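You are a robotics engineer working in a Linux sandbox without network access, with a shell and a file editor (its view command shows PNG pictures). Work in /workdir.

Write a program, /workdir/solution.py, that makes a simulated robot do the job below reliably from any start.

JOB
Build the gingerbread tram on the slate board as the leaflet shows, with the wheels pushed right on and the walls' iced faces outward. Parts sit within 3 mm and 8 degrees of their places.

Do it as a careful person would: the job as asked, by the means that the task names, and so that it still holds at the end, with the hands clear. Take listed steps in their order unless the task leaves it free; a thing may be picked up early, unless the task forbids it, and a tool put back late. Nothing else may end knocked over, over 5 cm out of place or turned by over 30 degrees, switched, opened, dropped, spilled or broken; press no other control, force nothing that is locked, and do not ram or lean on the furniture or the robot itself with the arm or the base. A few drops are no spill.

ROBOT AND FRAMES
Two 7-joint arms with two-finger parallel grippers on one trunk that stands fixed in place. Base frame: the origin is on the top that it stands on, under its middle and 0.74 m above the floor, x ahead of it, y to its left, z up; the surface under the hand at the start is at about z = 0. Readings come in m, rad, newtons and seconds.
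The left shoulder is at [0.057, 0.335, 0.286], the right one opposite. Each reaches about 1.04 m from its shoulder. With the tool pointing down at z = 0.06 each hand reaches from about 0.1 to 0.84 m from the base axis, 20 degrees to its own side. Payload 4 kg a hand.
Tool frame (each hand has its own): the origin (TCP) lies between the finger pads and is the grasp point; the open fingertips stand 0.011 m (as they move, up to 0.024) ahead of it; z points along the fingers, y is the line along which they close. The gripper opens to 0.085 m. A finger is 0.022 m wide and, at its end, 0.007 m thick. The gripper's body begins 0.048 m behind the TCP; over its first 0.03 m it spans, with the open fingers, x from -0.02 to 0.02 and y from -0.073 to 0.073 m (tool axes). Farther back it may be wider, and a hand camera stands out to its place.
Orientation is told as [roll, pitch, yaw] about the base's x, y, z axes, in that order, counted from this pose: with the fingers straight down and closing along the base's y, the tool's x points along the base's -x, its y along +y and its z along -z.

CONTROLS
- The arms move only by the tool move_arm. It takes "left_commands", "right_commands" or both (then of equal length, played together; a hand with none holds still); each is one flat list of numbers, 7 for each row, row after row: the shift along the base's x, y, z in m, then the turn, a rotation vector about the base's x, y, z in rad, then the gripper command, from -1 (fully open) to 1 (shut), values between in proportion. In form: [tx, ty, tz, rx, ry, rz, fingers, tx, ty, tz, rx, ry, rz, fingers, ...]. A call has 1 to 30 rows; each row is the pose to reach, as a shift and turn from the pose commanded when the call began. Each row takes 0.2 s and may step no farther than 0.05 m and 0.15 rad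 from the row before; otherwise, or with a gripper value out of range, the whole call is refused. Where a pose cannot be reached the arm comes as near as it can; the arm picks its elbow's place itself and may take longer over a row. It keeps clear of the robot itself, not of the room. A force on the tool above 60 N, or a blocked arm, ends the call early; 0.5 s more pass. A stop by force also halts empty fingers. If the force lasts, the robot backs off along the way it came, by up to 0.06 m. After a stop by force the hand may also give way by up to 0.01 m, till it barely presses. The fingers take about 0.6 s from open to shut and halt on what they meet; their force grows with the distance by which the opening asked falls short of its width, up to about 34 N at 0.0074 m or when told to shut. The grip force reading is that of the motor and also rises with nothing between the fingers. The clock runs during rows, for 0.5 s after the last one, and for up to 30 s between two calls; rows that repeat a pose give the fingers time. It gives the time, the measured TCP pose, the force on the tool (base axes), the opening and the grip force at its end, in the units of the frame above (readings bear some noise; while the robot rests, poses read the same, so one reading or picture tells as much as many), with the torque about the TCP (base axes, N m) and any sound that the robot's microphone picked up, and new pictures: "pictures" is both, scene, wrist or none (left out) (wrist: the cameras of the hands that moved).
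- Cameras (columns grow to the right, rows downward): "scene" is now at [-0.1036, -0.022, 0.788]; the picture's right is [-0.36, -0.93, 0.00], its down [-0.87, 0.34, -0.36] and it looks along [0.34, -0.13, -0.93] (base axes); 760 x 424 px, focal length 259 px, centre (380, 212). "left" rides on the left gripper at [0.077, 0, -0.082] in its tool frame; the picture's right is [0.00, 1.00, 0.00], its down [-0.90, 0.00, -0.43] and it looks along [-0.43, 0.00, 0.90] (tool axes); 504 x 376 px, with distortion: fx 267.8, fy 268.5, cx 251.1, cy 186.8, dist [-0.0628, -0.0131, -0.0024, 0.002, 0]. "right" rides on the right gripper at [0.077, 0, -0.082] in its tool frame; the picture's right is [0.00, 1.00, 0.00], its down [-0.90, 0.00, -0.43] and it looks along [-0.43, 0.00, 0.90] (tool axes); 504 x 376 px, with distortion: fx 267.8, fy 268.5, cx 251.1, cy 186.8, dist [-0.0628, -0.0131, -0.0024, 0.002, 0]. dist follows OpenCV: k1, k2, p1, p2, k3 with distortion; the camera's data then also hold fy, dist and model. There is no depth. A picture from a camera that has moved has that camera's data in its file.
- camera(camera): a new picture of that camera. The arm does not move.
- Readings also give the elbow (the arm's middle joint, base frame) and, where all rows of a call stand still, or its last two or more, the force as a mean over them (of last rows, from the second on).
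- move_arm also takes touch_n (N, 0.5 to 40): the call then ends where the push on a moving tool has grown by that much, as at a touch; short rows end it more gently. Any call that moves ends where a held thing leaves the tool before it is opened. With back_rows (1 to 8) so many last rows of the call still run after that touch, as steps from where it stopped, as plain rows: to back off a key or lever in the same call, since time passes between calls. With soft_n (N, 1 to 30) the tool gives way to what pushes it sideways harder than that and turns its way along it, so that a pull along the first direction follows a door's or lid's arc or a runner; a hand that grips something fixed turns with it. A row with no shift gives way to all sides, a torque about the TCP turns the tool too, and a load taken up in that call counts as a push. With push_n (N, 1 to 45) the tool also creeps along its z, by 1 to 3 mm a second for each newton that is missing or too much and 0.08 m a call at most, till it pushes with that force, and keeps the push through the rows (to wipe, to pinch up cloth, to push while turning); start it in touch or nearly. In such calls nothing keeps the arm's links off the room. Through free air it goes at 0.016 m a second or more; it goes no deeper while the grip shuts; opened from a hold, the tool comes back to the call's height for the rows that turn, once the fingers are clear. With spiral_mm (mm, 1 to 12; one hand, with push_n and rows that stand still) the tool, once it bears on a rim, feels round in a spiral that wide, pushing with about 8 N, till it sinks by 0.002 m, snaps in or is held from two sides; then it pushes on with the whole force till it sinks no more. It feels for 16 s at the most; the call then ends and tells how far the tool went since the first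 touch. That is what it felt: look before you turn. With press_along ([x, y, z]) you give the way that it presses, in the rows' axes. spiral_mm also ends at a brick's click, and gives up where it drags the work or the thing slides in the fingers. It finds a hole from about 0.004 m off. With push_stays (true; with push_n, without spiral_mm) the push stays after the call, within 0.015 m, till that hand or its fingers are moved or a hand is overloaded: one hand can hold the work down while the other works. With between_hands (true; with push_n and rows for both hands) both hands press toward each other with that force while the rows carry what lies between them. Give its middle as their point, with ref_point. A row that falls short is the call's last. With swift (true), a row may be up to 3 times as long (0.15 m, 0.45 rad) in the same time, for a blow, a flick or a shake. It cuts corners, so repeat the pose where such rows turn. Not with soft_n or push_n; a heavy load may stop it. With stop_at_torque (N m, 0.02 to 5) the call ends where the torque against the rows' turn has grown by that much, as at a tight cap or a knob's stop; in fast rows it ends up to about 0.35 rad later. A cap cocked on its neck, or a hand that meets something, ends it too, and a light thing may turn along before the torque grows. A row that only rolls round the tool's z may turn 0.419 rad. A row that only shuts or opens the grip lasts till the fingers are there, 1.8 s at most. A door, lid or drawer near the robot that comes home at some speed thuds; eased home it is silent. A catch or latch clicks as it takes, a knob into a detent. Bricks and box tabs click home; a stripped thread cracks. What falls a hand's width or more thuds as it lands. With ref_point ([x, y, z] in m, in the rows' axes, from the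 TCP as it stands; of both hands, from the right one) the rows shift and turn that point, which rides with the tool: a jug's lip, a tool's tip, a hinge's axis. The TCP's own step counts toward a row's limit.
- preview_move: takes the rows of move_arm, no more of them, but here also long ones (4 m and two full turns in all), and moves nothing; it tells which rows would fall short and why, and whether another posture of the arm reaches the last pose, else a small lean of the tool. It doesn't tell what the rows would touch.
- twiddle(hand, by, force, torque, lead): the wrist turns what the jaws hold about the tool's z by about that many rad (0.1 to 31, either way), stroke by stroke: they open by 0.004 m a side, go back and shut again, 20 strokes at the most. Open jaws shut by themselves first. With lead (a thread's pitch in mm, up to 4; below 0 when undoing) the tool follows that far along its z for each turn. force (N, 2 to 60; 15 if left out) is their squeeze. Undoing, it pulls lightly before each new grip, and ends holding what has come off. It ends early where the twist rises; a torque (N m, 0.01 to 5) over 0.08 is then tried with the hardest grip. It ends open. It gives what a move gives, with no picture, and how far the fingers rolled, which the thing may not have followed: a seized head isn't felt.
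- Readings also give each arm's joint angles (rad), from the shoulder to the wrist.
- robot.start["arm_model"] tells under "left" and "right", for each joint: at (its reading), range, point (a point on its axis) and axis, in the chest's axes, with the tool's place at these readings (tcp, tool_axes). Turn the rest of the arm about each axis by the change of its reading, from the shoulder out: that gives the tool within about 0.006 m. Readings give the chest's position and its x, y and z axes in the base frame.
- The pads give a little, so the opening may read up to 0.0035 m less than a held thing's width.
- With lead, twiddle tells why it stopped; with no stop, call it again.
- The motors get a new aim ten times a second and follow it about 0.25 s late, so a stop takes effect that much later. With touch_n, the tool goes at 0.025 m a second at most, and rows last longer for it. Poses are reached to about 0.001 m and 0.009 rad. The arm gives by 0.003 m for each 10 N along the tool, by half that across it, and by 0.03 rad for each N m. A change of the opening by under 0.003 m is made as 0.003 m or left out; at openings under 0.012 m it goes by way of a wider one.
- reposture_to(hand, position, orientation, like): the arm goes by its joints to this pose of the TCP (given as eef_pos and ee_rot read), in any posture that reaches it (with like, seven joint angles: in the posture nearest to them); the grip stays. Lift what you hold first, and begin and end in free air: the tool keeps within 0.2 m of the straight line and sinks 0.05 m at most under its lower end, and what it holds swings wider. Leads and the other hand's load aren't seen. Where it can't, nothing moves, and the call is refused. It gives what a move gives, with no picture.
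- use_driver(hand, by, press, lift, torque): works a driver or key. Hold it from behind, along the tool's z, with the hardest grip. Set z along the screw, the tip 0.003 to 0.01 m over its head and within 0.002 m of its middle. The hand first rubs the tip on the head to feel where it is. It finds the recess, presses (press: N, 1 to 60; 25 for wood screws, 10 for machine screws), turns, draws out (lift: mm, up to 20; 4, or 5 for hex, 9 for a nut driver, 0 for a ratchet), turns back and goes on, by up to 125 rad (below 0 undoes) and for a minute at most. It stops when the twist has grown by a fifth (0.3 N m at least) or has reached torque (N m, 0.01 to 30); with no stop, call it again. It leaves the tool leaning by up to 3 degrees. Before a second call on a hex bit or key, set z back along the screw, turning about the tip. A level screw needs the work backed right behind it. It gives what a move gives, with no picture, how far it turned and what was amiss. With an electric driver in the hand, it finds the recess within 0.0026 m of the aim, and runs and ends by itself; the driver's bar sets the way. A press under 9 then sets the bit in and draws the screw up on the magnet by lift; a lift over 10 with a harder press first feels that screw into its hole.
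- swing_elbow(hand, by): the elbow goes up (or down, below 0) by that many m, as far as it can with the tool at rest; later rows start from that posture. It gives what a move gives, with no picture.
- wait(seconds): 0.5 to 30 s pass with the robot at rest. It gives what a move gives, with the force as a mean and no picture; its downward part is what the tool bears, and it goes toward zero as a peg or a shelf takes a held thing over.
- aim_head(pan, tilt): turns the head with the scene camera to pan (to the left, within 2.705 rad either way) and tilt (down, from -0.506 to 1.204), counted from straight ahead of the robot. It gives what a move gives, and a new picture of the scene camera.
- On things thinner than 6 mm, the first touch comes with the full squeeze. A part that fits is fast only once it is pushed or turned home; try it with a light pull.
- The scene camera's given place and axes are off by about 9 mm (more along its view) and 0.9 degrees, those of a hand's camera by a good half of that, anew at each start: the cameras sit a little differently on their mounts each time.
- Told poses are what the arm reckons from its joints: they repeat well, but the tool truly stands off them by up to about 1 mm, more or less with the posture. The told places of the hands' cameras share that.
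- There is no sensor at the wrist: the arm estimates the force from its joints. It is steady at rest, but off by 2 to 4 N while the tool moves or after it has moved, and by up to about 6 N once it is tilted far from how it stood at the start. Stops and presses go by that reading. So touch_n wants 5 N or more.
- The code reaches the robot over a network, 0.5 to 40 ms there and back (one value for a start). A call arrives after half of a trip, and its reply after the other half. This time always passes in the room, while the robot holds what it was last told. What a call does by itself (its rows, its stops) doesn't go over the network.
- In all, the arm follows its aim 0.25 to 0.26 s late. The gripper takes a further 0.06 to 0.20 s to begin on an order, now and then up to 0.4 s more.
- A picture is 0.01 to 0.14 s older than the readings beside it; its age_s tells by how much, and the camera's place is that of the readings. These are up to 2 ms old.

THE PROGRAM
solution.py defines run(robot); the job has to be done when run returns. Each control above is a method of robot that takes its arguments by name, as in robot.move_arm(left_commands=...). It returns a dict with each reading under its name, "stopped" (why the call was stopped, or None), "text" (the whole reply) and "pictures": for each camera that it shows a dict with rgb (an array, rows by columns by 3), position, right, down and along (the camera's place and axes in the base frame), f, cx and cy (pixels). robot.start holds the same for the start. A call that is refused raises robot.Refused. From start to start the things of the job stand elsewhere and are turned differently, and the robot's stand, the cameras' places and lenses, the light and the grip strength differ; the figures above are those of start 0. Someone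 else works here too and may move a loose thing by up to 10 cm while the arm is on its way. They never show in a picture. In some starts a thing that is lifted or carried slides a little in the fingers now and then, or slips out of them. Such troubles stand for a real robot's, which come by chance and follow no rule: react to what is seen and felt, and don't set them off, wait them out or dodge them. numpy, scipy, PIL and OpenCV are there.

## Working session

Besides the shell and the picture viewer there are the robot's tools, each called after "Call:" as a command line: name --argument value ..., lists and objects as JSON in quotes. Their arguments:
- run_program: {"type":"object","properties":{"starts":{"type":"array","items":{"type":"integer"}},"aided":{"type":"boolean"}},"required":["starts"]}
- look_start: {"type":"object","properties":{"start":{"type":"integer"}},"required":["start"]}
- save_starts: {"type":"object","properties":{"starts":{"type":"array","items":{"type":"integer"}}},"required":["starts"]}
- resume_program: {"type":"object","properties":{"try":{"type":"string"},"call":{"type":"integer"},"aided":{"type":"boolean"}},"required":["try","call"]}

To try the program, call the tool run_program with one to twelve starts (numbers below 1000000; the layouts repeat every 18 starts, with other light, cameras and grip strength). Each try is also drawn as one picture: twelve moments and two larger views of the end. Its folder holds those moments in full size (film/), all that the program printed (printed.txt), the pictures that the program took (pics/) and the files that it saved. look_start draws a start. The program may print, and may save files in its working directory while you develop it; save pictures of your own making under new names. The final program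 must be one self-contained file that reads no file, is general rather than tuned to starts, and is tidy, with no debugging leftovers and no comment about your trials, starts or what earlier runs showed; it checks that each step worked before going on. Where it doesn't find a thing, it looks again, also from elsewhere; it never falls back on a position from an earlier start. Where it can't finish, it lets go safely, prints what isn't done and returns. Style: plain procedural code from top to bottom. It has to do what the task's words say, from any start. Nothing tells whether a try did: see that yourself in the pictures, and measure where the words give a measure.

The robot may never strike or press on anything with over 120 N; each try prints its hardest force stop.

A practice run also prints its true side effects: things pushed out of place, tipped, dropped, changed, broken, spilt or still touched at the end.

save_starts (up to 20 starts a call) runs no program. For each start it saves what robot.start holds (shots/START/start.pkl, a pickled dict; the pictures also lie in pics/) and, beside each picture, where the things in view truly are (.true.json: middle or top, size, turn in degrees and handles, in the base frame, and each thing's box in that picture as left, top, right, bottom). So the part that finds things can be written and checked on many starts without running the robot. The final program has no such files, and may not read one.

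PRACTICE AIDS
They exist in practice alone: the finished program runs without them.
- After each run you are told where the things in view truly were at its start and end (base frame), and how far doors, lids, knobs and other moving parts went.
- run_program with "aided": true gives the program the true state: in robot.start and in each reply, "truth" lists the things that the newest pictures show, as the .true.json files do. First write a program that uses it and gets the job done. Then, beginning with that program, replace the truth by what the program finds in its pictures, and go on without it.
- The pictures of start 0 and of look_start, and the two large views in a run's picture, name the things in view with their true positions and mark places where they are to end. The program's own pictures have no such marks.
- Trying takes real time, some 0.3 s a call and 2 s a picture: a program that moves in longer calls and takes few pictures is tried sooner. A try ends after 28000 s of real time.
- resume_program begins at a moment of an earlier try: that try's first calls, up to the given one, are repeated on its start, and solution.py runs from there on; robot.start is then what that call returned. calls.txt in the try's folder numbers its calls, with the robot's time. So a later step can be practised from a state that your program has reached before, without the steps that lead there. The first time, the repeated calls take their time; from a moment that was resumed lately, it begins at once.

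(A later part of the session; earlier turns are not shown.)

View /workdir/tmp/a.png

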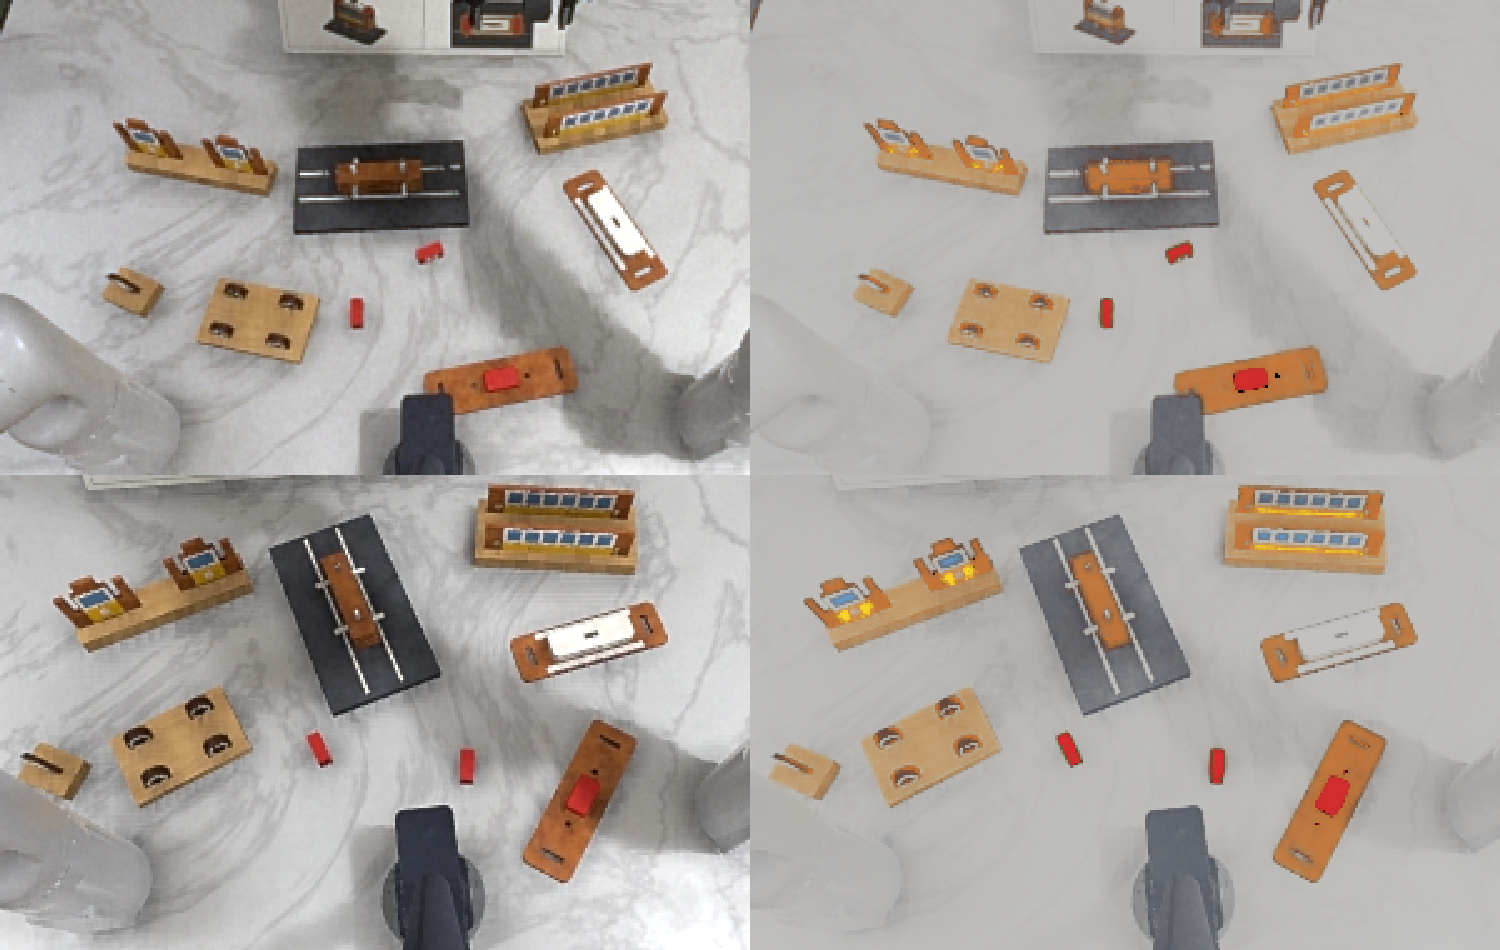

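```bash
cd /workdir; ls; wc -l src/* dev/*.py
```

```text
dev
pics
runs
shots
solution.py
src
start0
tmp
  261 src/a_geom.py
   83 src/b_parts.py
  106 src/c_see.py
   39 dev/base.py
   73 dev/dv.py
   12 dev/dv2.py
   16 dev/mont.py
   50 dev/parts_param.py
  640 total
```

```bash
cd /workdir; cat src/a_geom.py src/b_parts.py
```

```text
import cv2
import numpy as np
from scipy.spatial.transform import Rotation

MM = 0.001


# ---------------------------------------------------------------- frames

def frame(x=0.0, y=0.0, z=0.0, yaw=0.0, pitch=0.0, roll=0.0):
    pose = np.eye(4)
    pose[:3, :3] = Rotation.from_euler('xyz', [roll, pitch, yaw]).as_matrix()
    pose[:3, 3] = x, y, z
    return pose


def nudge(six):
    """The frame of a shift (three numbers) and a rotation vector (three more)."""
    pose = np.eye(4)
    pose[:3, :3] = cv2.Rodrigues(np.array(six[3:], float))[0]
    pose[:3, 3] = six[:3]
    return pose


def as_six(pose):
    return np.r_[pose[:3, 3], Rotation.from_matrix(pose[:3, :3]).as_rotvec()]


def inv(pose):
    return np.linalg.inv(pose)


def place(pose, points):
    return np.asarray(points) @ pose[:3, :3].T + pose[:3, 3]


def yaw_of(pose):
    return np.arctan2(pose[1, 0], pose[0, 0])


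def wrap(angle, period=2 * np.pi):
    return (angle + period / 2) % period - period / 2


def norm(vectors):
    return np.linalg.norm(vectors, axis=-1)


# ---------------------------------------------------------------- solid models

COLOURS = {
    'table': (200, 200, 200), 'ginger': (200, 118, 56), 'wood': (208, 168, 108), 'red': (212, 45, 45),
    'chocolate': (88, 60, 54), 'icing': (228, 226, 220), 'slate': (72, 78, 88), 'yellow': (250, 215, 40),
    'blue': (105, 165, 215), 'hollow': (52, 42, 36), 'finger': (60, 60, 60), 'pad': (170, 170, 170)}
PAINTS = list(COLOURS)
PALETTE = np.array(list(COLOURS.values()), float)
PLANE_AXES = {'x': [1, 2, 0], 'y': [0, 2, 1], 'z': [0, 1, 2]}


def rectangle(length, width, u=0.0, v=0.0, radius=0.0):
    if not radius:
        return [(u + a * length / 2, v + b * width / 2) for a, b in ((1, 1), (-1, 1), (-1, -1), (1, -1))]
    return [(cu + radius * np.cos(t), cv + radius * np.sin(t))
            for k, (cu, cv) in enumerate(rectangle(length - 2 * radius, width - 2 * radius, u, v))
            for t in np.linspace(k, k + 1, 5) * np.pi / 2]


def circle(diameter, u=0.0, v=0.0):
    turns = np.arange(24) * np.pi / 12
    return np.c_[u + diameter / 2 * np.cos(turns), v + diameter / 2 * np.sin(turns)]


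def mirrored(half):
    return list(half) + [(-u, v) for u, v in reversed(half)]


def prism(paint, outline, axis, low, high):
    """An outline (mm) in the plane of the two other axes, drawn out along one axis."""
    start = np.array(outline, float) * MM
    if np.sum(start[:, 0] * np.roll(start[:, 1], -1) - start[:, 1] * np.roll(start[:, 0], -1)) < 0:
        start = start[::-1]
    side = np.roll(start, -1, 0) - start
    low, high = sorted((low * MM, high * MM))
    return {'paint': PAINTS.index(paint), 'axes': PLANE_AXES[axis], 'start': start, 'side': side,
            'out': np.c_[side[:, 1], -side[:, 0]] / norm(side)[:, None],
            'low': np.r_[start.min(0), low], 'high': np.r_[start.max(0), high]}


def model(*prisms, spacing=1.3 * MM):
    """A solid, with points along its edges: place, direction and the normals of the two faces that meet there."""
    edges = []
    for p in prisms:
        low, high = p['low'][2], p['high'][2]
        back = np.argsort(p['axes'])
        for k, (start, side, out) in enumerate(zip(p['start'], p['side'], p['out'])):
            lines = [([*start, low], [*side, 0], [0, 0, -1]), ([*start, high], [*side, 0], [0, 0, 1]),
                     ([*start, low], [0, 0, high - low], [*p['out'][k - 1], 0])]
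            for begin, span, other in lines[:3 if high - low > 2 * MM else 2]:
                count = max(1, int(norm(span) / spacing))
                edges += [np.array([np.add(begin, np.multiply(span, (i + 0.5) / count)), span / norm(span),
                                    [*out, 0], other])[:, back] for i in range(count)]
    edges = np.array(edges)
    return {'prisms': prisms, 'edges': edges, 'low': edges[:, 0].min(0), 'high': edges[:, 0].max(0)}


def crosses_box(eye, rays, low, high):
    a, b = (low - eye) / rays, (high - eye) / rays
    return np.maximum(np.minimum(a, b).max(1), 0) <= np.maximum(a, b).min(1) + 1e-6


def hit_prism(p, eye, rays):
    """Depth and face normal where rays meet a prism, all in the prism's own axes."""
    depth, normal = np.full(len(rays), np.inf), np.zeros((len(rays), 3))
    front = np.sum((eye[:2] - p['start']) * p['out'], 1) > 0
    if front.any():
        start, side, out = p['start'][front], p['side'][front], p['out'][front]
        t = np.sum((start - eye[:2]) * out, 1) / np.minimum(rays[:, :2] @ out.T, -1e-9)
        along = (np.sum((eye[:2] - start) * side, 1) + t * (rays[:, :2] @ side.T)) / np.sum(side ** 2, 1)
        height = eye[2] + t * rays[:, 2:]
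        t[(along < 0) | (along > 1) | (height < p['low'][2]) | (height > p['high'][2])] = np.inf
        depth, normal[:, :2] = t.min(1), out[t.argmin(1)]
    cap = np.clip(eye[2], p['low'][2], p['high'][2])
    t = (cap - eye[2]) / rays[:, 2]
    u, v = (eye[k] + t[:, None] * rays[:, k:k + 1] - p['start'][:, k] for k in (0, 1))
    crossed = ((v < 0) != (v < p['side'][:, 1])) & ((v * p['side'][:, 0] > u * p['side'][:, 1]) == (p['side'][:, 1] > 0))
    inside = (crossed.sum(1) % 2 == 1) & (t > 0)
    depth[inside], normal[inside] = t[inside], (0, 0, np.sign(eye[2] - cap))
    return depth, normal


def cast(bodies, eye, rays):
    """Depth, paint and shade of what rays meet first among the bodies, each a (model, pose)."""
    depth, paint, shade = np.full(len(rays), np.inf), np.zeros(len(rays), int), np.ones(len(rays))
    for solid, pose in bodies:
        own_eye, own_rays = place(inv(pose), eye), rays @ pose[:3, :3] + 1e-12
        near = np.flatnonzero(crosses_box(own_eye, own_rays, solid['low'], solid['high']))
        for p in solid['prisms'] if len(near) else ():
            axes = p['axes']
            some = near[crosses_box(own_eye[axes], own_rays[near][:, axes], p['low'], p['high'])]
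            if len(some):
                t, normal = hit_prism(p, own_eye[axes], own_rays[some][:, axes])
                first = t < depth[some]
                some = some[first]
                depth[some], paint[some] = t[first], p['paint']
                shade[some] = 0.68 + 0.32 * (normal[first] @ pose[2, axes]).clip(0, 1)
    return depth, paint, shade


# ---------------------------------------------------------------- pictures

def project(view, points, camera=None):
    local = place(inv(view['camera'] if camera is None else camera), points)
    x, y = (local[..., k] / np.maximum(local[..., 2], 0.005) for k in (0, 1))
    k1, k2, p1, p2 = view['dist'][:4]
    r2 = np.minimum(x * x + y * y, 2.0)
    radial = 1 + k1 * r2 + k2 * r2 * r2
    x, y = x * radial + 2 * p1 * x * y + p2 * (r2 + 2 * x * x), y * radial + p1 * (r2 + 2 * y * y) + 2 * p2 * x * y
    lens = view['lens']
    return np.stack([x * lens[0, 0] + lens[0, 2], y * lens[1, 1] + lens[1, 2]], -1)


def rays_through(view, pixels):
    flat = cv2.undistortPoints(np.array(pixels, float).reshape(-1, 1, 2), view['lens'], view['dist'])[:, 0]
    return np.c_[flat, np.ones(len(flat))] @ view['camera'][:3, :3].T


def within(view, pixels, margin=0):
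    rows, columns = view['rgb'].shape[:2]
    return np.all((pixels >= margin) & (pixels <= (columns - 1 - margin, rows - 1 - margin)), -1)


def sample(image, pixels):
    pixels = pixels.astype(np.float32)
    return cv2.remap(image, pixels[..., 0], pixels[..., 1], cv2.INTER_CUBIC, borderMode=cv2.BORDER_REPLICATE)


def tones(rgb):
    """Brightness and two hue figures, scaled so that one is a usual stray within a paint."""
    r, g, b = np.moveaxis(np.log(np.maximum(rgb, 0) + 14), -1, 0)
    return np.stack([(r + g + b) / 3 / 0.45, (r - g) / 0.13, (g - b) / 0.2], -1)


def white_balanced(rgb):
    """The picture scaled so that the bright, nearly grey table top has its nominal colour."""
    rgb = rgb.astype(np.float32)
    some = rgb[::4, ::4].reshape(-1, 3) + 1
    grey = some[(some.max(1) < 1.45 * some.min(1)) & (some[:, 1] < 1.07 * some[:, 0])]
    grey = grey[grey.sum(1) >= 0.6 * np.percentile(grey.sum(1), 95)] if len(grey) else some
    unclipped = grey[grey.max(1) < 250]
    hue = np.median((unclipped / unclipped.mean(1, keepdims=True)) if len(unclipped) else np.ones((1, 3)), 0)
    return (rgb * PALETTE[0] / (hue * np.median(grey))).astype(np.float32)


def match_edges(view, solid, pose, others, reach):
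    """Finds the solid's visible edges in the picture, within reach (px) of where the pose puts them."""
    eye = view['camera'][:3, 3]
    edges = solid['edges']
    sight = place(inv(pose), eye) - edges[:, 0]
    facing = np.einsum('nkj,nj->nk', edges[:, 2:], sight) > 0
    rim = facing[:, 0] != facing[:, 1]
    crease = facing.all(1) & (np.abs((edges[:, 2] - edges[:, 3]) @ pose[2, :3]) > 0.7)
    points = place(pose, edges[:, 0])
    pixels = project(view, points)
    step = project(view, points + MM * edges[:, 1] @ pose[:3, :3].T) - pixels
    density = np.minimum(norm(step) * 1.3 / 2.5, 1) * (rim | crease) * within(view, pixels, 4)
    keep = np.flatnonzero(np.diff(np.floor(np.cumsum(np.r_[0, density]))) > 0)
    found = {'points': np.zeros((0, 3)), 'normal': np.zeros((0, 2)), 'offset': np.zeros(0), 'weight': np.zeros(0),
             'expected': 0}
    if not len(keep):
        return found
    points, pixels = points[keep], pixels[keep]
    normal = step[keep, ::-1] * (1, -1) / norm(step[keep])[:, None]
    beside = [rays_through(view, pixels + k * normal) for k in (-2.4, -0.6, 0.6, 2.4)]
    depth, paint, shade = (a.reshape(5, -1) for a in cast([(solid, pose), *others], eye, np.vstack([points - eye, *beside])))
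    colour = PALETTE[paint] * shade[..., None]
    usable = (((1 - depth[0]) * norm(points - eye) < 0.6 * MM) & (paint[1:] < PAINTS.index('finger')).all(0)
              & (paint[1] == paint[2]) & (paint[3] == paint[4]) & (norm(colour[3] - colour[2]) > 35)
              & (crease[keep] | (paint[2] != paint[3])))
    if not usable.any():
        return found
    same_paint = (paint[2] == paint[3])[usable]
    keep, pixels, normal, before, after = keep[usable], pixels[usable], normal[usable], colour[2, usable], colour[3, usable]

    shifts = np.arange(-reach - 2.5, reach + 2.6, 0.5)
    line = pixels[:, None] + shifts[:, None] * normal[:, None]
    profile = sum(sample(view['rgb'], line + k * normal[:, None, ::-1] * (1, -1)) for k in (-1, 0, 1)) / 3
    change = (profile[:, 3:-1] - profile[:, 1:-3] + profile[:, 4:] - profile[:, :-4]) / 3
    slope = np.einsum('nsc,nc->ns', change, (after - before) / norm(after - before)[:, None])
    seen = tones(profile)
    unlike = [np.sum((seen[:, part] - tones(side)[:, None]) ** 2, -1)
              for part, side in ((slice(1, -9), before), (slice(9, -1), after))]
    middle, left, right = slope[:, 3:-3], slope[:, 2:-4], slope[:, 4:-2]
    peak = (middle >= left) & (middle > right) & (middle > 4)
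    score = peak * np.sqrt(np.abs(middle)) * np.exp(-0.5 * (shifts[5:-5] / (reach + 1)) ** 2)
    likeness = 1 / (1 + unlike[0] / 5) / (1 + unlike[1] / 5)
    best = np.arange(len(score)), (score * likeness).argmax(1)
    good = peak[best] & (likeness[best] > 0.06)
    exact = shifts[5:-5][best[1]] + 0.25 * (left - right)[best] / np.minimum((left + right - 2 * middle)[best], -1e-6)
    weight = np.minimum(middle[best] / 18, 1) * np.minimum(likeness[best] / 0.25, 1) * np.where(same_paint, 0.5, 1)
    return {'points': edges[keep[good], 0], 'normal': normal[good], 'weight': weight[good],
            'offset': (np.sum(pixels * normal, 1) + exact)[good], 'expected': len(keep)}


def misfit(view, found, pose, camera=None):
    """How far (px) the pose puts each matched edge point off its edge in the picture."""
    return np.sum(project(view, place(pose, found['points']), camera) * found['normal'], 1) - found['offset']


def solve(errors, weight, start, spread, tolerance):
    """Robust least squares on errors(x) in px, with x drawn toward zero by its spread. Gives x and its covariance."""
    x = start.copy()
    for _ in range(2):
        now = errors(x)
        slopes = np.array([(errors(x + 1e-6 * e) - now) / 1e-6 for e in np.eye(len(x))]).T * spread
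        step = np.zeros(len(x))
        for k in range(8):
            trust = (weight / 0.6 / (1 + ((now + slopes @ step) / (tolerance * (1 + 2 * 0.6 ** k))) ** 2)) ** 2
            normal = slopes.T @ (slopes * trust[:, None]) + np.eye(len(x))
            step = -np.linalg.solve(normal, slopes.T @ (trust * now) + x / spread)
        x = x + step * spread
    return x, np.linalg.inv(normal) * np.outer(spread, spread)


# ---------------------------------------------------------------- the kit (mm)

def band(width, low, high, u=0.0):
    return rectangle(width, high - low, u, (low + high) / 2)


def at(x=0.0, y=0.0, z=0.0, yaw=0.0, pitch=0.0, roll=0.0):
    """A frame given in mm and degrees."""
    return frame(x * MM, y * MM, z * MM, *np.radians([yaw, pitch, roll]))


BOTH = (1, -1)
BOARD = model(
    prism('slate', rectangle(230, 129.8), 'z', 0, 13.9),
    prism('ginger', rectangle(110.2, 27.7), 'z', 13.9, 45.9),
    *[prism('icing', rectangle(218, 3.2, 0, s * 20.1), 'z', 13.9, 14.9) for s in BOTH],
    *[prism('icing', circle(5.9, s * 32.2, 31.5), 'y', -28.9, 28.9) for s in BOTH],
    *[prism('icing', circle(6, s * 32.2), 'z', 45.9, 58.3) for s in BOTH])
WHEEL = model(
    prism('chocolate', circle(28), 'y', -5, 5),
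    *[prism('icing', circle(21), 'y', s * 5, s * 5.3) for s in BOTH],
    *[prism('chocolate', circle(15.6), 'y', s * 5, s * 5.32) for s in BOTH])
FLOOR = model(
    prism('ginger', rectangle(176, 54, radius=8), 'z', 0, 10),
    prism('red', rectangle(39.7, 23.8, radius=3), 'z', 10, 22.8),
    *[prism('hollow', circle(6.4, s * 32.1), 'z', 10, 10.02) for s in BOTH],
    *[prism('hollow', rectangle(6.3, 24.4, s * 70.1), 'z', 10, 10.02) for s in BOTH])
END_WALL = model(
    prism('ginger', mirrored([(12, -14), (12, 0), (37, 0), (37, 59.8), (26.6, 59.8), (26.6, 30), (19.5, 30),
                              (19.5, 59.8), (12, 59.8), (12, 75.8)]), 'y', -3, 3),
    prism('icing', band(35.7, 29, 57), 'y', 3, 3.2),
    prism('blue', band(28.2, 33.2, 53.2), 'y', 3, 3.22),
    prism('yellow', band(35.7, 2.3, 29), 'y', 3, 3.2))
SIDE_WALL = model(
    prism('ginger', mirrored([(66.5, 0), (66.5, 30), (73.6, 30), (73.6, 0), (84, 0), (84, 59.8)]), 'y', -3, 3),
    prism('icing', band(129, 29.5, 57), 'y', 3, 3.2),
    *[prism('blue', band(15.7, 33.6, 53.2, k * 20.67), 'y', 3, 3.22) for k in np.arange(6) - 2.5],
    prism('yellow', band(129, 2.3, 29.5), 'y', 3, 3.2))
ROOF = model(
    prism('ginger', rectangle(176, 56, radius=8), 'z', 0, 6),
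    prism('icing', rectangle(96.4, 30.4, radius=8), 'z', 6, 20),
    prism('hollow', rectangle(16.4, 6.5), 'z', 20, 20.02),
    *[prism('icing', rectangle(116.2, 7.2, 0, s * 21.5), 'z', 6, 6.3) for s in BOTH],
    *[prism('hollow', rectangle(6.8, 24.9, s * 70.1), 'z', 6, 6.02) for s in BOTH])
SIGN = model(prism('red', rectangle(34, 15), 'z', 0, 18))
PANTOGRAPH = model(
    prism('chocolate', mirrored([(8, -13), (8, 0), (10.5, 0), (25, 19), (9, 38)]), 'y', -2.9, 2.9),
    *[prism('icing', [(14.8, 19), (0, 31.4), (-14.8, 19), (0, 6.6)], 'y', s * 2.9, s * 3.1) for s in BOTH])


def holder(length, width, height):
    return model(prism('wood', rectangle(length, width), 'z', 0, height))


# Things that stand on the table, each with the parts that it holds at first.
STANDING = {
    'board': (BOARD, {}), 'floor': (FLOOR, {}), 'roof': (ROOF, {}),
    'side wall holder': (holder(190, 84, 20), {'side wall 1': (SIDE_WALL, at(0, 26, 6)),
                                               'side wall 2': (SIDE_WALL, at(0, -26, 6))}),
    'end wall holder': (holder(200, 44, 22), {'end wall 1': (END_WALL, at(60, 0, 22)),
                                              'end wall 2': (END_WALL, at(-60, 0, 22))}),
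    'wheel holder': (holder(130, 84, 12), {f'wheel {k + 1}': (WHEEL, at(x, y, 19.5))
                                           for k, (x, y) in enumerate(rectangle(70, 50))}),
    'pantograph holder': (holder(56, 44, 20), {'pantograph': (PANTOGRAPH, at(0, 0, 20))}),
    'sign 1': (SIGN, {}), 'sign 2': (SIGN, {})}

DOWN = np.diag([-1.0, 1.0, -1.0, 1.0])


def fingertip_lead(width):
    """How far the fingertips stand ahead of the TCP at this opening."""
    return 0.024 - 0.013 * (min(max(width, 0), 0.085) / 0.085) ** 2.3


def gripper(width):
    """The fingers and their links in the tool frame, for what they hide from the hand's camera."""
    gap, tip = width / 2 / MM, fingertip_lead(width) / MM
    pad = [(gap - 0.6, tip + 0.8), (gap + 7.2, tip + 0.8), (gap + 14.5, tip - 8), (gap + 15, tip - 39), (gap - 0.6, tip - 39)]
    links = [(gap - 0.6, tip - 36), (gap + 18, tip - 30), (gap + 36, tip - 37), (78, -70), (0, -70), (0, -50)]
    return model(*[prism('finger', [(s * y, z) for y, z in outline], 'x', -half, half)
                   for s in BOTH for outline, half in ((pad, 11.8), (links, 16))], spacing=1)
```

```bash
cd /workdir; cat src/c_see.py dev/dv2.py tmp/d1.py tmp/all2.py dev/base.py
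```

```text
# ---------------------------------------------------------------- finding things in a picture

def make_view(picture, mount):
    u, _, v = np.linalg.svd(np.c_[picture['right'], picture['down'], picture['along']])
    told = np.eye(4)
    told[:3, :3], told[:3, 3] = u @ v, picture['position']
    lens = np.array([[picture['f'], 0, picture['cx']], [0, picture.get('fy', picture['f']), picture['cy']], [0, 0, 1]])
    return {'rgb': white_balanced(picture['rgb']), 'told': told, 'camera': told @ mount, 'lens': lens,
            'dist': np.array(picture.get('dist', np.zeros(5)), float), 'hidden': []}


def paint_shares(view):
    """For each pixel, how likely it shows each paint."""
    if 'shares' not in view:
        seen = tones(view['rgb'])
        odds = np.stack([np.exp(-0.35 * np.sum((seen - tone) ** 2, -1)) + 1e-9
                         for tone in tones(PALETTE[:PAINTS.index('hollow')] * 0.85).astype(np.float32)], -1)
        odds[..., 0] += odds[..., PAINTS.index('icing')]
        odds[..., PAINTS.index('icing')] = 0
        view['shares'] = odds / (odds.sum(-1, keepdims=True) + 0.003)
    return view['shares']


def level_grid(centre, half, step):
    ticks = np.arange(-half, half + 1) * step
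    return np.stack([*np.meshgrid(centre[0] + ticks, centre[1] + ticks), np.full((len(ticks),) * 2, centre[2])], -1)


def moved(bodies, pose):
    return [(solid, pose @ own) for solid, own in bodies]


def corners(bodies):
    return np.vstack([place(pose, np.stack(np.meshgrid(*zip(solid['low'], solid['high'])), -1).reshape(-1, 3))
                      for solid, pose in bodies])


def search(view, bodies, centre, radius, yaws):
    """Slides and turns a coloured drawing of the bodies over the table around centre. Gives (score, pose) by rank."""
    eye, box = view['camera'][:3, 3], corners(bodies)
    height = np.ptp(box[:, 2])
    middle = np.array([centre[0], centre[1], box[:, 2].max() - height / 2])
    size = norm(box[:, :2]).max() + height / 2 * min(norm(middle[:2] - eye[:2]) / (eye[2] - middle[2]), 2)
    step = max(size / 26, 1.5 * MM)
    half, slack = int(size / step) + 4, int(radius / step) + 1
    window = level_grid(middle, half + slack, step)
    pixels = project(view, window)
    blind = ~within(view, pixels) | np.isfinite(cast(view['hidden'], eye, window.reshape(-1, 3) - eye)[0]).reshape(window.shape[:2])
    shares = paint_shares(view)[tuple(np.where(blind[..., None], 0, pixels + 0.5).astype(int).T[::-1])].transpose(1, 0, 2)
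    shares[blind] = 0.35
    rays = level_grid(middle, half, step).reshape(-1, 3) - eye
    results = []
    for yaw in yaws:
        depth, paint, _ = (a.reshape(2 * half + 1, -1) for a in cast(moved(bodies, frame(*middle[:2], 0, yaw)), eye, rays))
        inside = np.isfinite(depth)
        paint[paint == PAINTS.index('icing')] = 0
        masks = {k: (inside & (paint == k)).astype(np.float32) for k in set(paint[inside]) if k < PAINTS.index('hollow')}
        main = max(masks, key=lambda k: masks[k].sum() * (k > 0))
        if shares[..., main][~blind].sum() < 0.15 * masks[main].sum():
            return []
        around = cv2.dilate(inside.astype(np.float32), np.ones((7, 7))) - inside
        terms = [(shares[..., k], mask) for k, mask in masks.items()]
        terms.append((np.where(blind, 0.35, 0.5 + 0.5 * shares[..., 0] - 0.5 * shares[..., main]), around))
        score = sum(cv2.matchTemplate(np.ascontiguousarray(share, np.float32), mask.astype(np.float32), cv2.TM_CCORR)
                    / mask.sum() ** 0.5 for share, mask in terms) / sum(mask.sum() ** 0.5 for _, mask in terms)
        peaks = np.argwhere(score == cv2.dilate(score, np.ones((9, 9))))
        for row, column in sorted(peaks, key=lambda p: -score[tuple(p)])[:3]:
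            results.append((score[row, column], frame(*window[row + half, column + half, :2], 0, yaw)))
    return sorted(results, key=lambda result: -result[0])


def search_table(view, bodies, period):
    """The same over the whole table; one result for each spot."""
    yaws = np.arange(0, period, np.radians(12))
    results = [result for x in np.arange(0.08, 0.6, 0.16) for y in np.arange(-0.48, 0.5, 0.16)
               for result in search(view, bodies, (x, y), 0.085, yaws)]
    spots = []
    for score, pose in sorted(results, key=lambda result: -result[0]):
        if len(spots) < 6 and all(norm(pose[:2, 3] - other[:2, 3]) > 0.025 for _, other in spots):
            spots.append((score, pose))
    return spots


def refine(views, bodies, guess, spread, others=(), reaches=(6, 3, 2)):
    """Fits the pose of a rigid group of bodies to the edges in the views.

    spread says how far the pose may be from the guess: three shifts and three turns, in its own axes.
    Gives the pose, the share of the expected edge points that agree with it, and their number."""
    x, spread = np.zeros(6), np.array(spread, float)
    for reach in reaches:
        group = moved(bodies, guess @ nudge(x))
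        matches = [(view, own, match_edges(view, *group[k], [*group[:k], *group[k + 1:], *others, *view['hidden']], reach))
                   for view in views for k, (_, own) in enumerate(bodies)]

        def errors(six):
            pose = guess @ nudge(six)
            return np.concatenate([misfit(view, found, pose @ own) for view, own, found in matches])

        weight = np.concatenate([found['weight'] for _, _, found in matches])
        x, covariance = solve(errors, weight, x, spread, max(reach / 3, 0.6))
    agreeing = int(np.sum(np.abs(errors(x)) < 1.0))
    expected = sum(found['expected'] for _, _, found in matches)
    return {'pose': guess @ nudge(x), 'share': agreeing / max(expected, 1), 'count': agreeing,
            'doubt': np.sqrt(np.diag(covariance))}
import pickle,glob,sys,json,time
for f in('a_geom','b_parts','c_see'): exec(open('/workdir/src/%s.py'%f).read())
np.set_printoptions(precision=2,suppress=True,linewidth=170)
_s=open('/workdir/dev/dv.py').read(); exec(_s[_s.index('def draw'):_s.index('def bundle')])
def truth(s):
    T={}
    for c in ['scene','left','right']:
        for x in json.load(open(f'/workdir/shots/{s}/pics/000_{c}.true.json'))['things']: T[(x['name'],tuple(x['centre']))]=x
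    out={}
    for (n,c),x in T.items(): out.setdefault(n,[]).append((np.array(c),np.radians(x['yaw'])))
    g=lambda n:[(np.mean([c for c,y in out[n]],0),out[n][0][1])] if n in out else []
    return {'board':g('slate board'),'floor':g('gingerbread floor'),'roof':g('gingerbread roof'),'side wall holder':g('gingerbread side wall'),'end wall holder':g('gingerbread end wall'),'wheel holder':g('chocolate wheel'),'pantograph holder':g('chocolate pantograph'),'sign 1':out['marzipan sign']}
exec(open('/workdir/dev/dv2.py').read())
for s in map(int,sys.argv[1:]):
    d=pickle.load(open(f'shots/{s}/start.pkl','rb')); v=make_view(d['pictures']['scene'],np.eye(4)); T=truth(s); t=time.time(); out=[]
    for n,tr in T.items():
        solid,held=STANDING[n]; B=[(solid,np.eye(4)),*held.values()]; per=2*np.pi if 'wall' in n else np.pi
        r=search_table(v,B,per); o=n[:4]+':'
        for sc,p in r[:2+(n=='sign 1')]:
            e=min([(norm(p[:2,3]-c[:2]),wrap(yaw_of(p)-y-np.pi,per)) for c,y in tr] or [(9,0)])
            o+=' %.2f'%sc+('(%d,%d)'%(e[0]*1000,np.degrees(e[1])) if e[0]<0.05 else 'x')
        out.append(o)
    print(s,' | '.join(out),'%.0fs'%(time.time()-t),flush=True)
import json,glob,pickle
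for s in range(18):
    T={}
    for c in ['scene','left','right']:
        for x in json.load(open(f'shots/{s}/pics/000_{c}.true.json'))['things']:
            T[(x['name'],tuple(x['centre']))]=x
    out=[]
    for (n,c),x in sorted(T.items()):
        if n in('chocolate wheel','biscuit holder'): continue
        out.append(f"{n.split()[-2][:3]+n.split()[-1][:3] if ' ' in n else n}({c[0]:.2f},{c[1]:.2f},{x['yaw']:.0f})")
    w=[x for (n,c),x in T.items() if n=='chocolate wheel']
    print(s,' '.join(out),'W',[round(sum(x['centre'][i] for x in w)/len(w),2) for i in (0,1)],w[0]['yaw'])
    d=pickle.load(open(f'shots/{s}/start.pkl','rb'))
    print('     ',d['pictures']['scene']['position'],d['pictures']['scene']['f'],d['pictures']['left']['f'],d['pictures']['left']['dist'],d['chest position'],d['left_eef_pos'],d['right_eef_pos'])
import numpy as np, cv2, pickle, os, time
from scipy.spatial.transform import Rotation as Rot
R0=np.diag([-1.,1.,-1.])
np.set_printoptions(precision=4,suppress=True,linewidth=160)
S={}
def rpy(r,p,y): return Rot.from_euler('xyz',[r,p,y]).as_matrix()@R0
def meas(r,h): return np.array(r[h+'_eef_pos']), rpy(*r[h+'_ee_rot'])
def init(robot):
    S['robot']=robot; S['r']=robot.start
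    for h in('left','right'):
        S[h]=meas(robot.start,h); S[h+'g']=-1 if robot.start[h+'_grip_width']>0.08 else 1
def gcmd(w): return float(np.clip(1-2*w/0.085,-1,1))
def go(h,p=None,R=None,g=None,step=0.045,hold=0,**kw):
    p0,Ra=S[h]
    p=p0 if p is None else np.array(p,float); R=Ra if R is None else R
    g=S[h+'g'] if g is None else g
    rv=Rot.from_matrix(R@Ra.T).as_rotvec()
    n=max(1,int(np.ceil(max(np.linalg.norm(p-p0)/step,np.linalg.norm(rv)/0.14))))
    k=int(np.ceil(n/(30-hold))); m=int(np.ceil(n/k))
    for j in range(k):
        rows=[]
        for i in list(range(1,m+1))+[m]*hold:
            f=i/m/k; rows+=list((p-p0)*f)+list(rv*f)+[g]
        a=dict(kw)
        if j<k-1: a.pop('pictures',None)
        r=S['robot'].move_arm(**{h+'_commands':[float(x) for x in rows]},**a)
        if r['stopped']: break
    S[h]=(p,R); S[h+'g']=g; S['r']=r
    pm,Rm=meas(r,h)
    e=np.linalg.norm(pm-p); er=np.linalg.norm(Rot.from_matrix(Rm@R.T).as_rotvec())
    if r['stopped'] or e>0.003 or er>0.03:
        print('  !!',h,'stopped',r['stopped'],'err',pm-p,er,'F',r[h+'_ft_force']); S[h]=(pm,Rm)
    return r
CAMT=np.array([0.077,0,-0.082]); CAMA=np.array([-0.431,0,0.902])
def view(h,target,dist,yaw,elev_tilt=0.0,**kw):
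    """camera looks at the target from dist; its view leans by elev_tilt from straight down toward heading yaw"""
    R=Rot.from_euler('z',yaw).as_matrix()@Rot.from_euler('y',-(elev_tilt-0.4456)).as_matrix()@R0
    c=np.array(target)-dist*(R@CAMA)
    return go(h,c-R@CAMT,R,hold=1,pictures='wrist',**kw)
```

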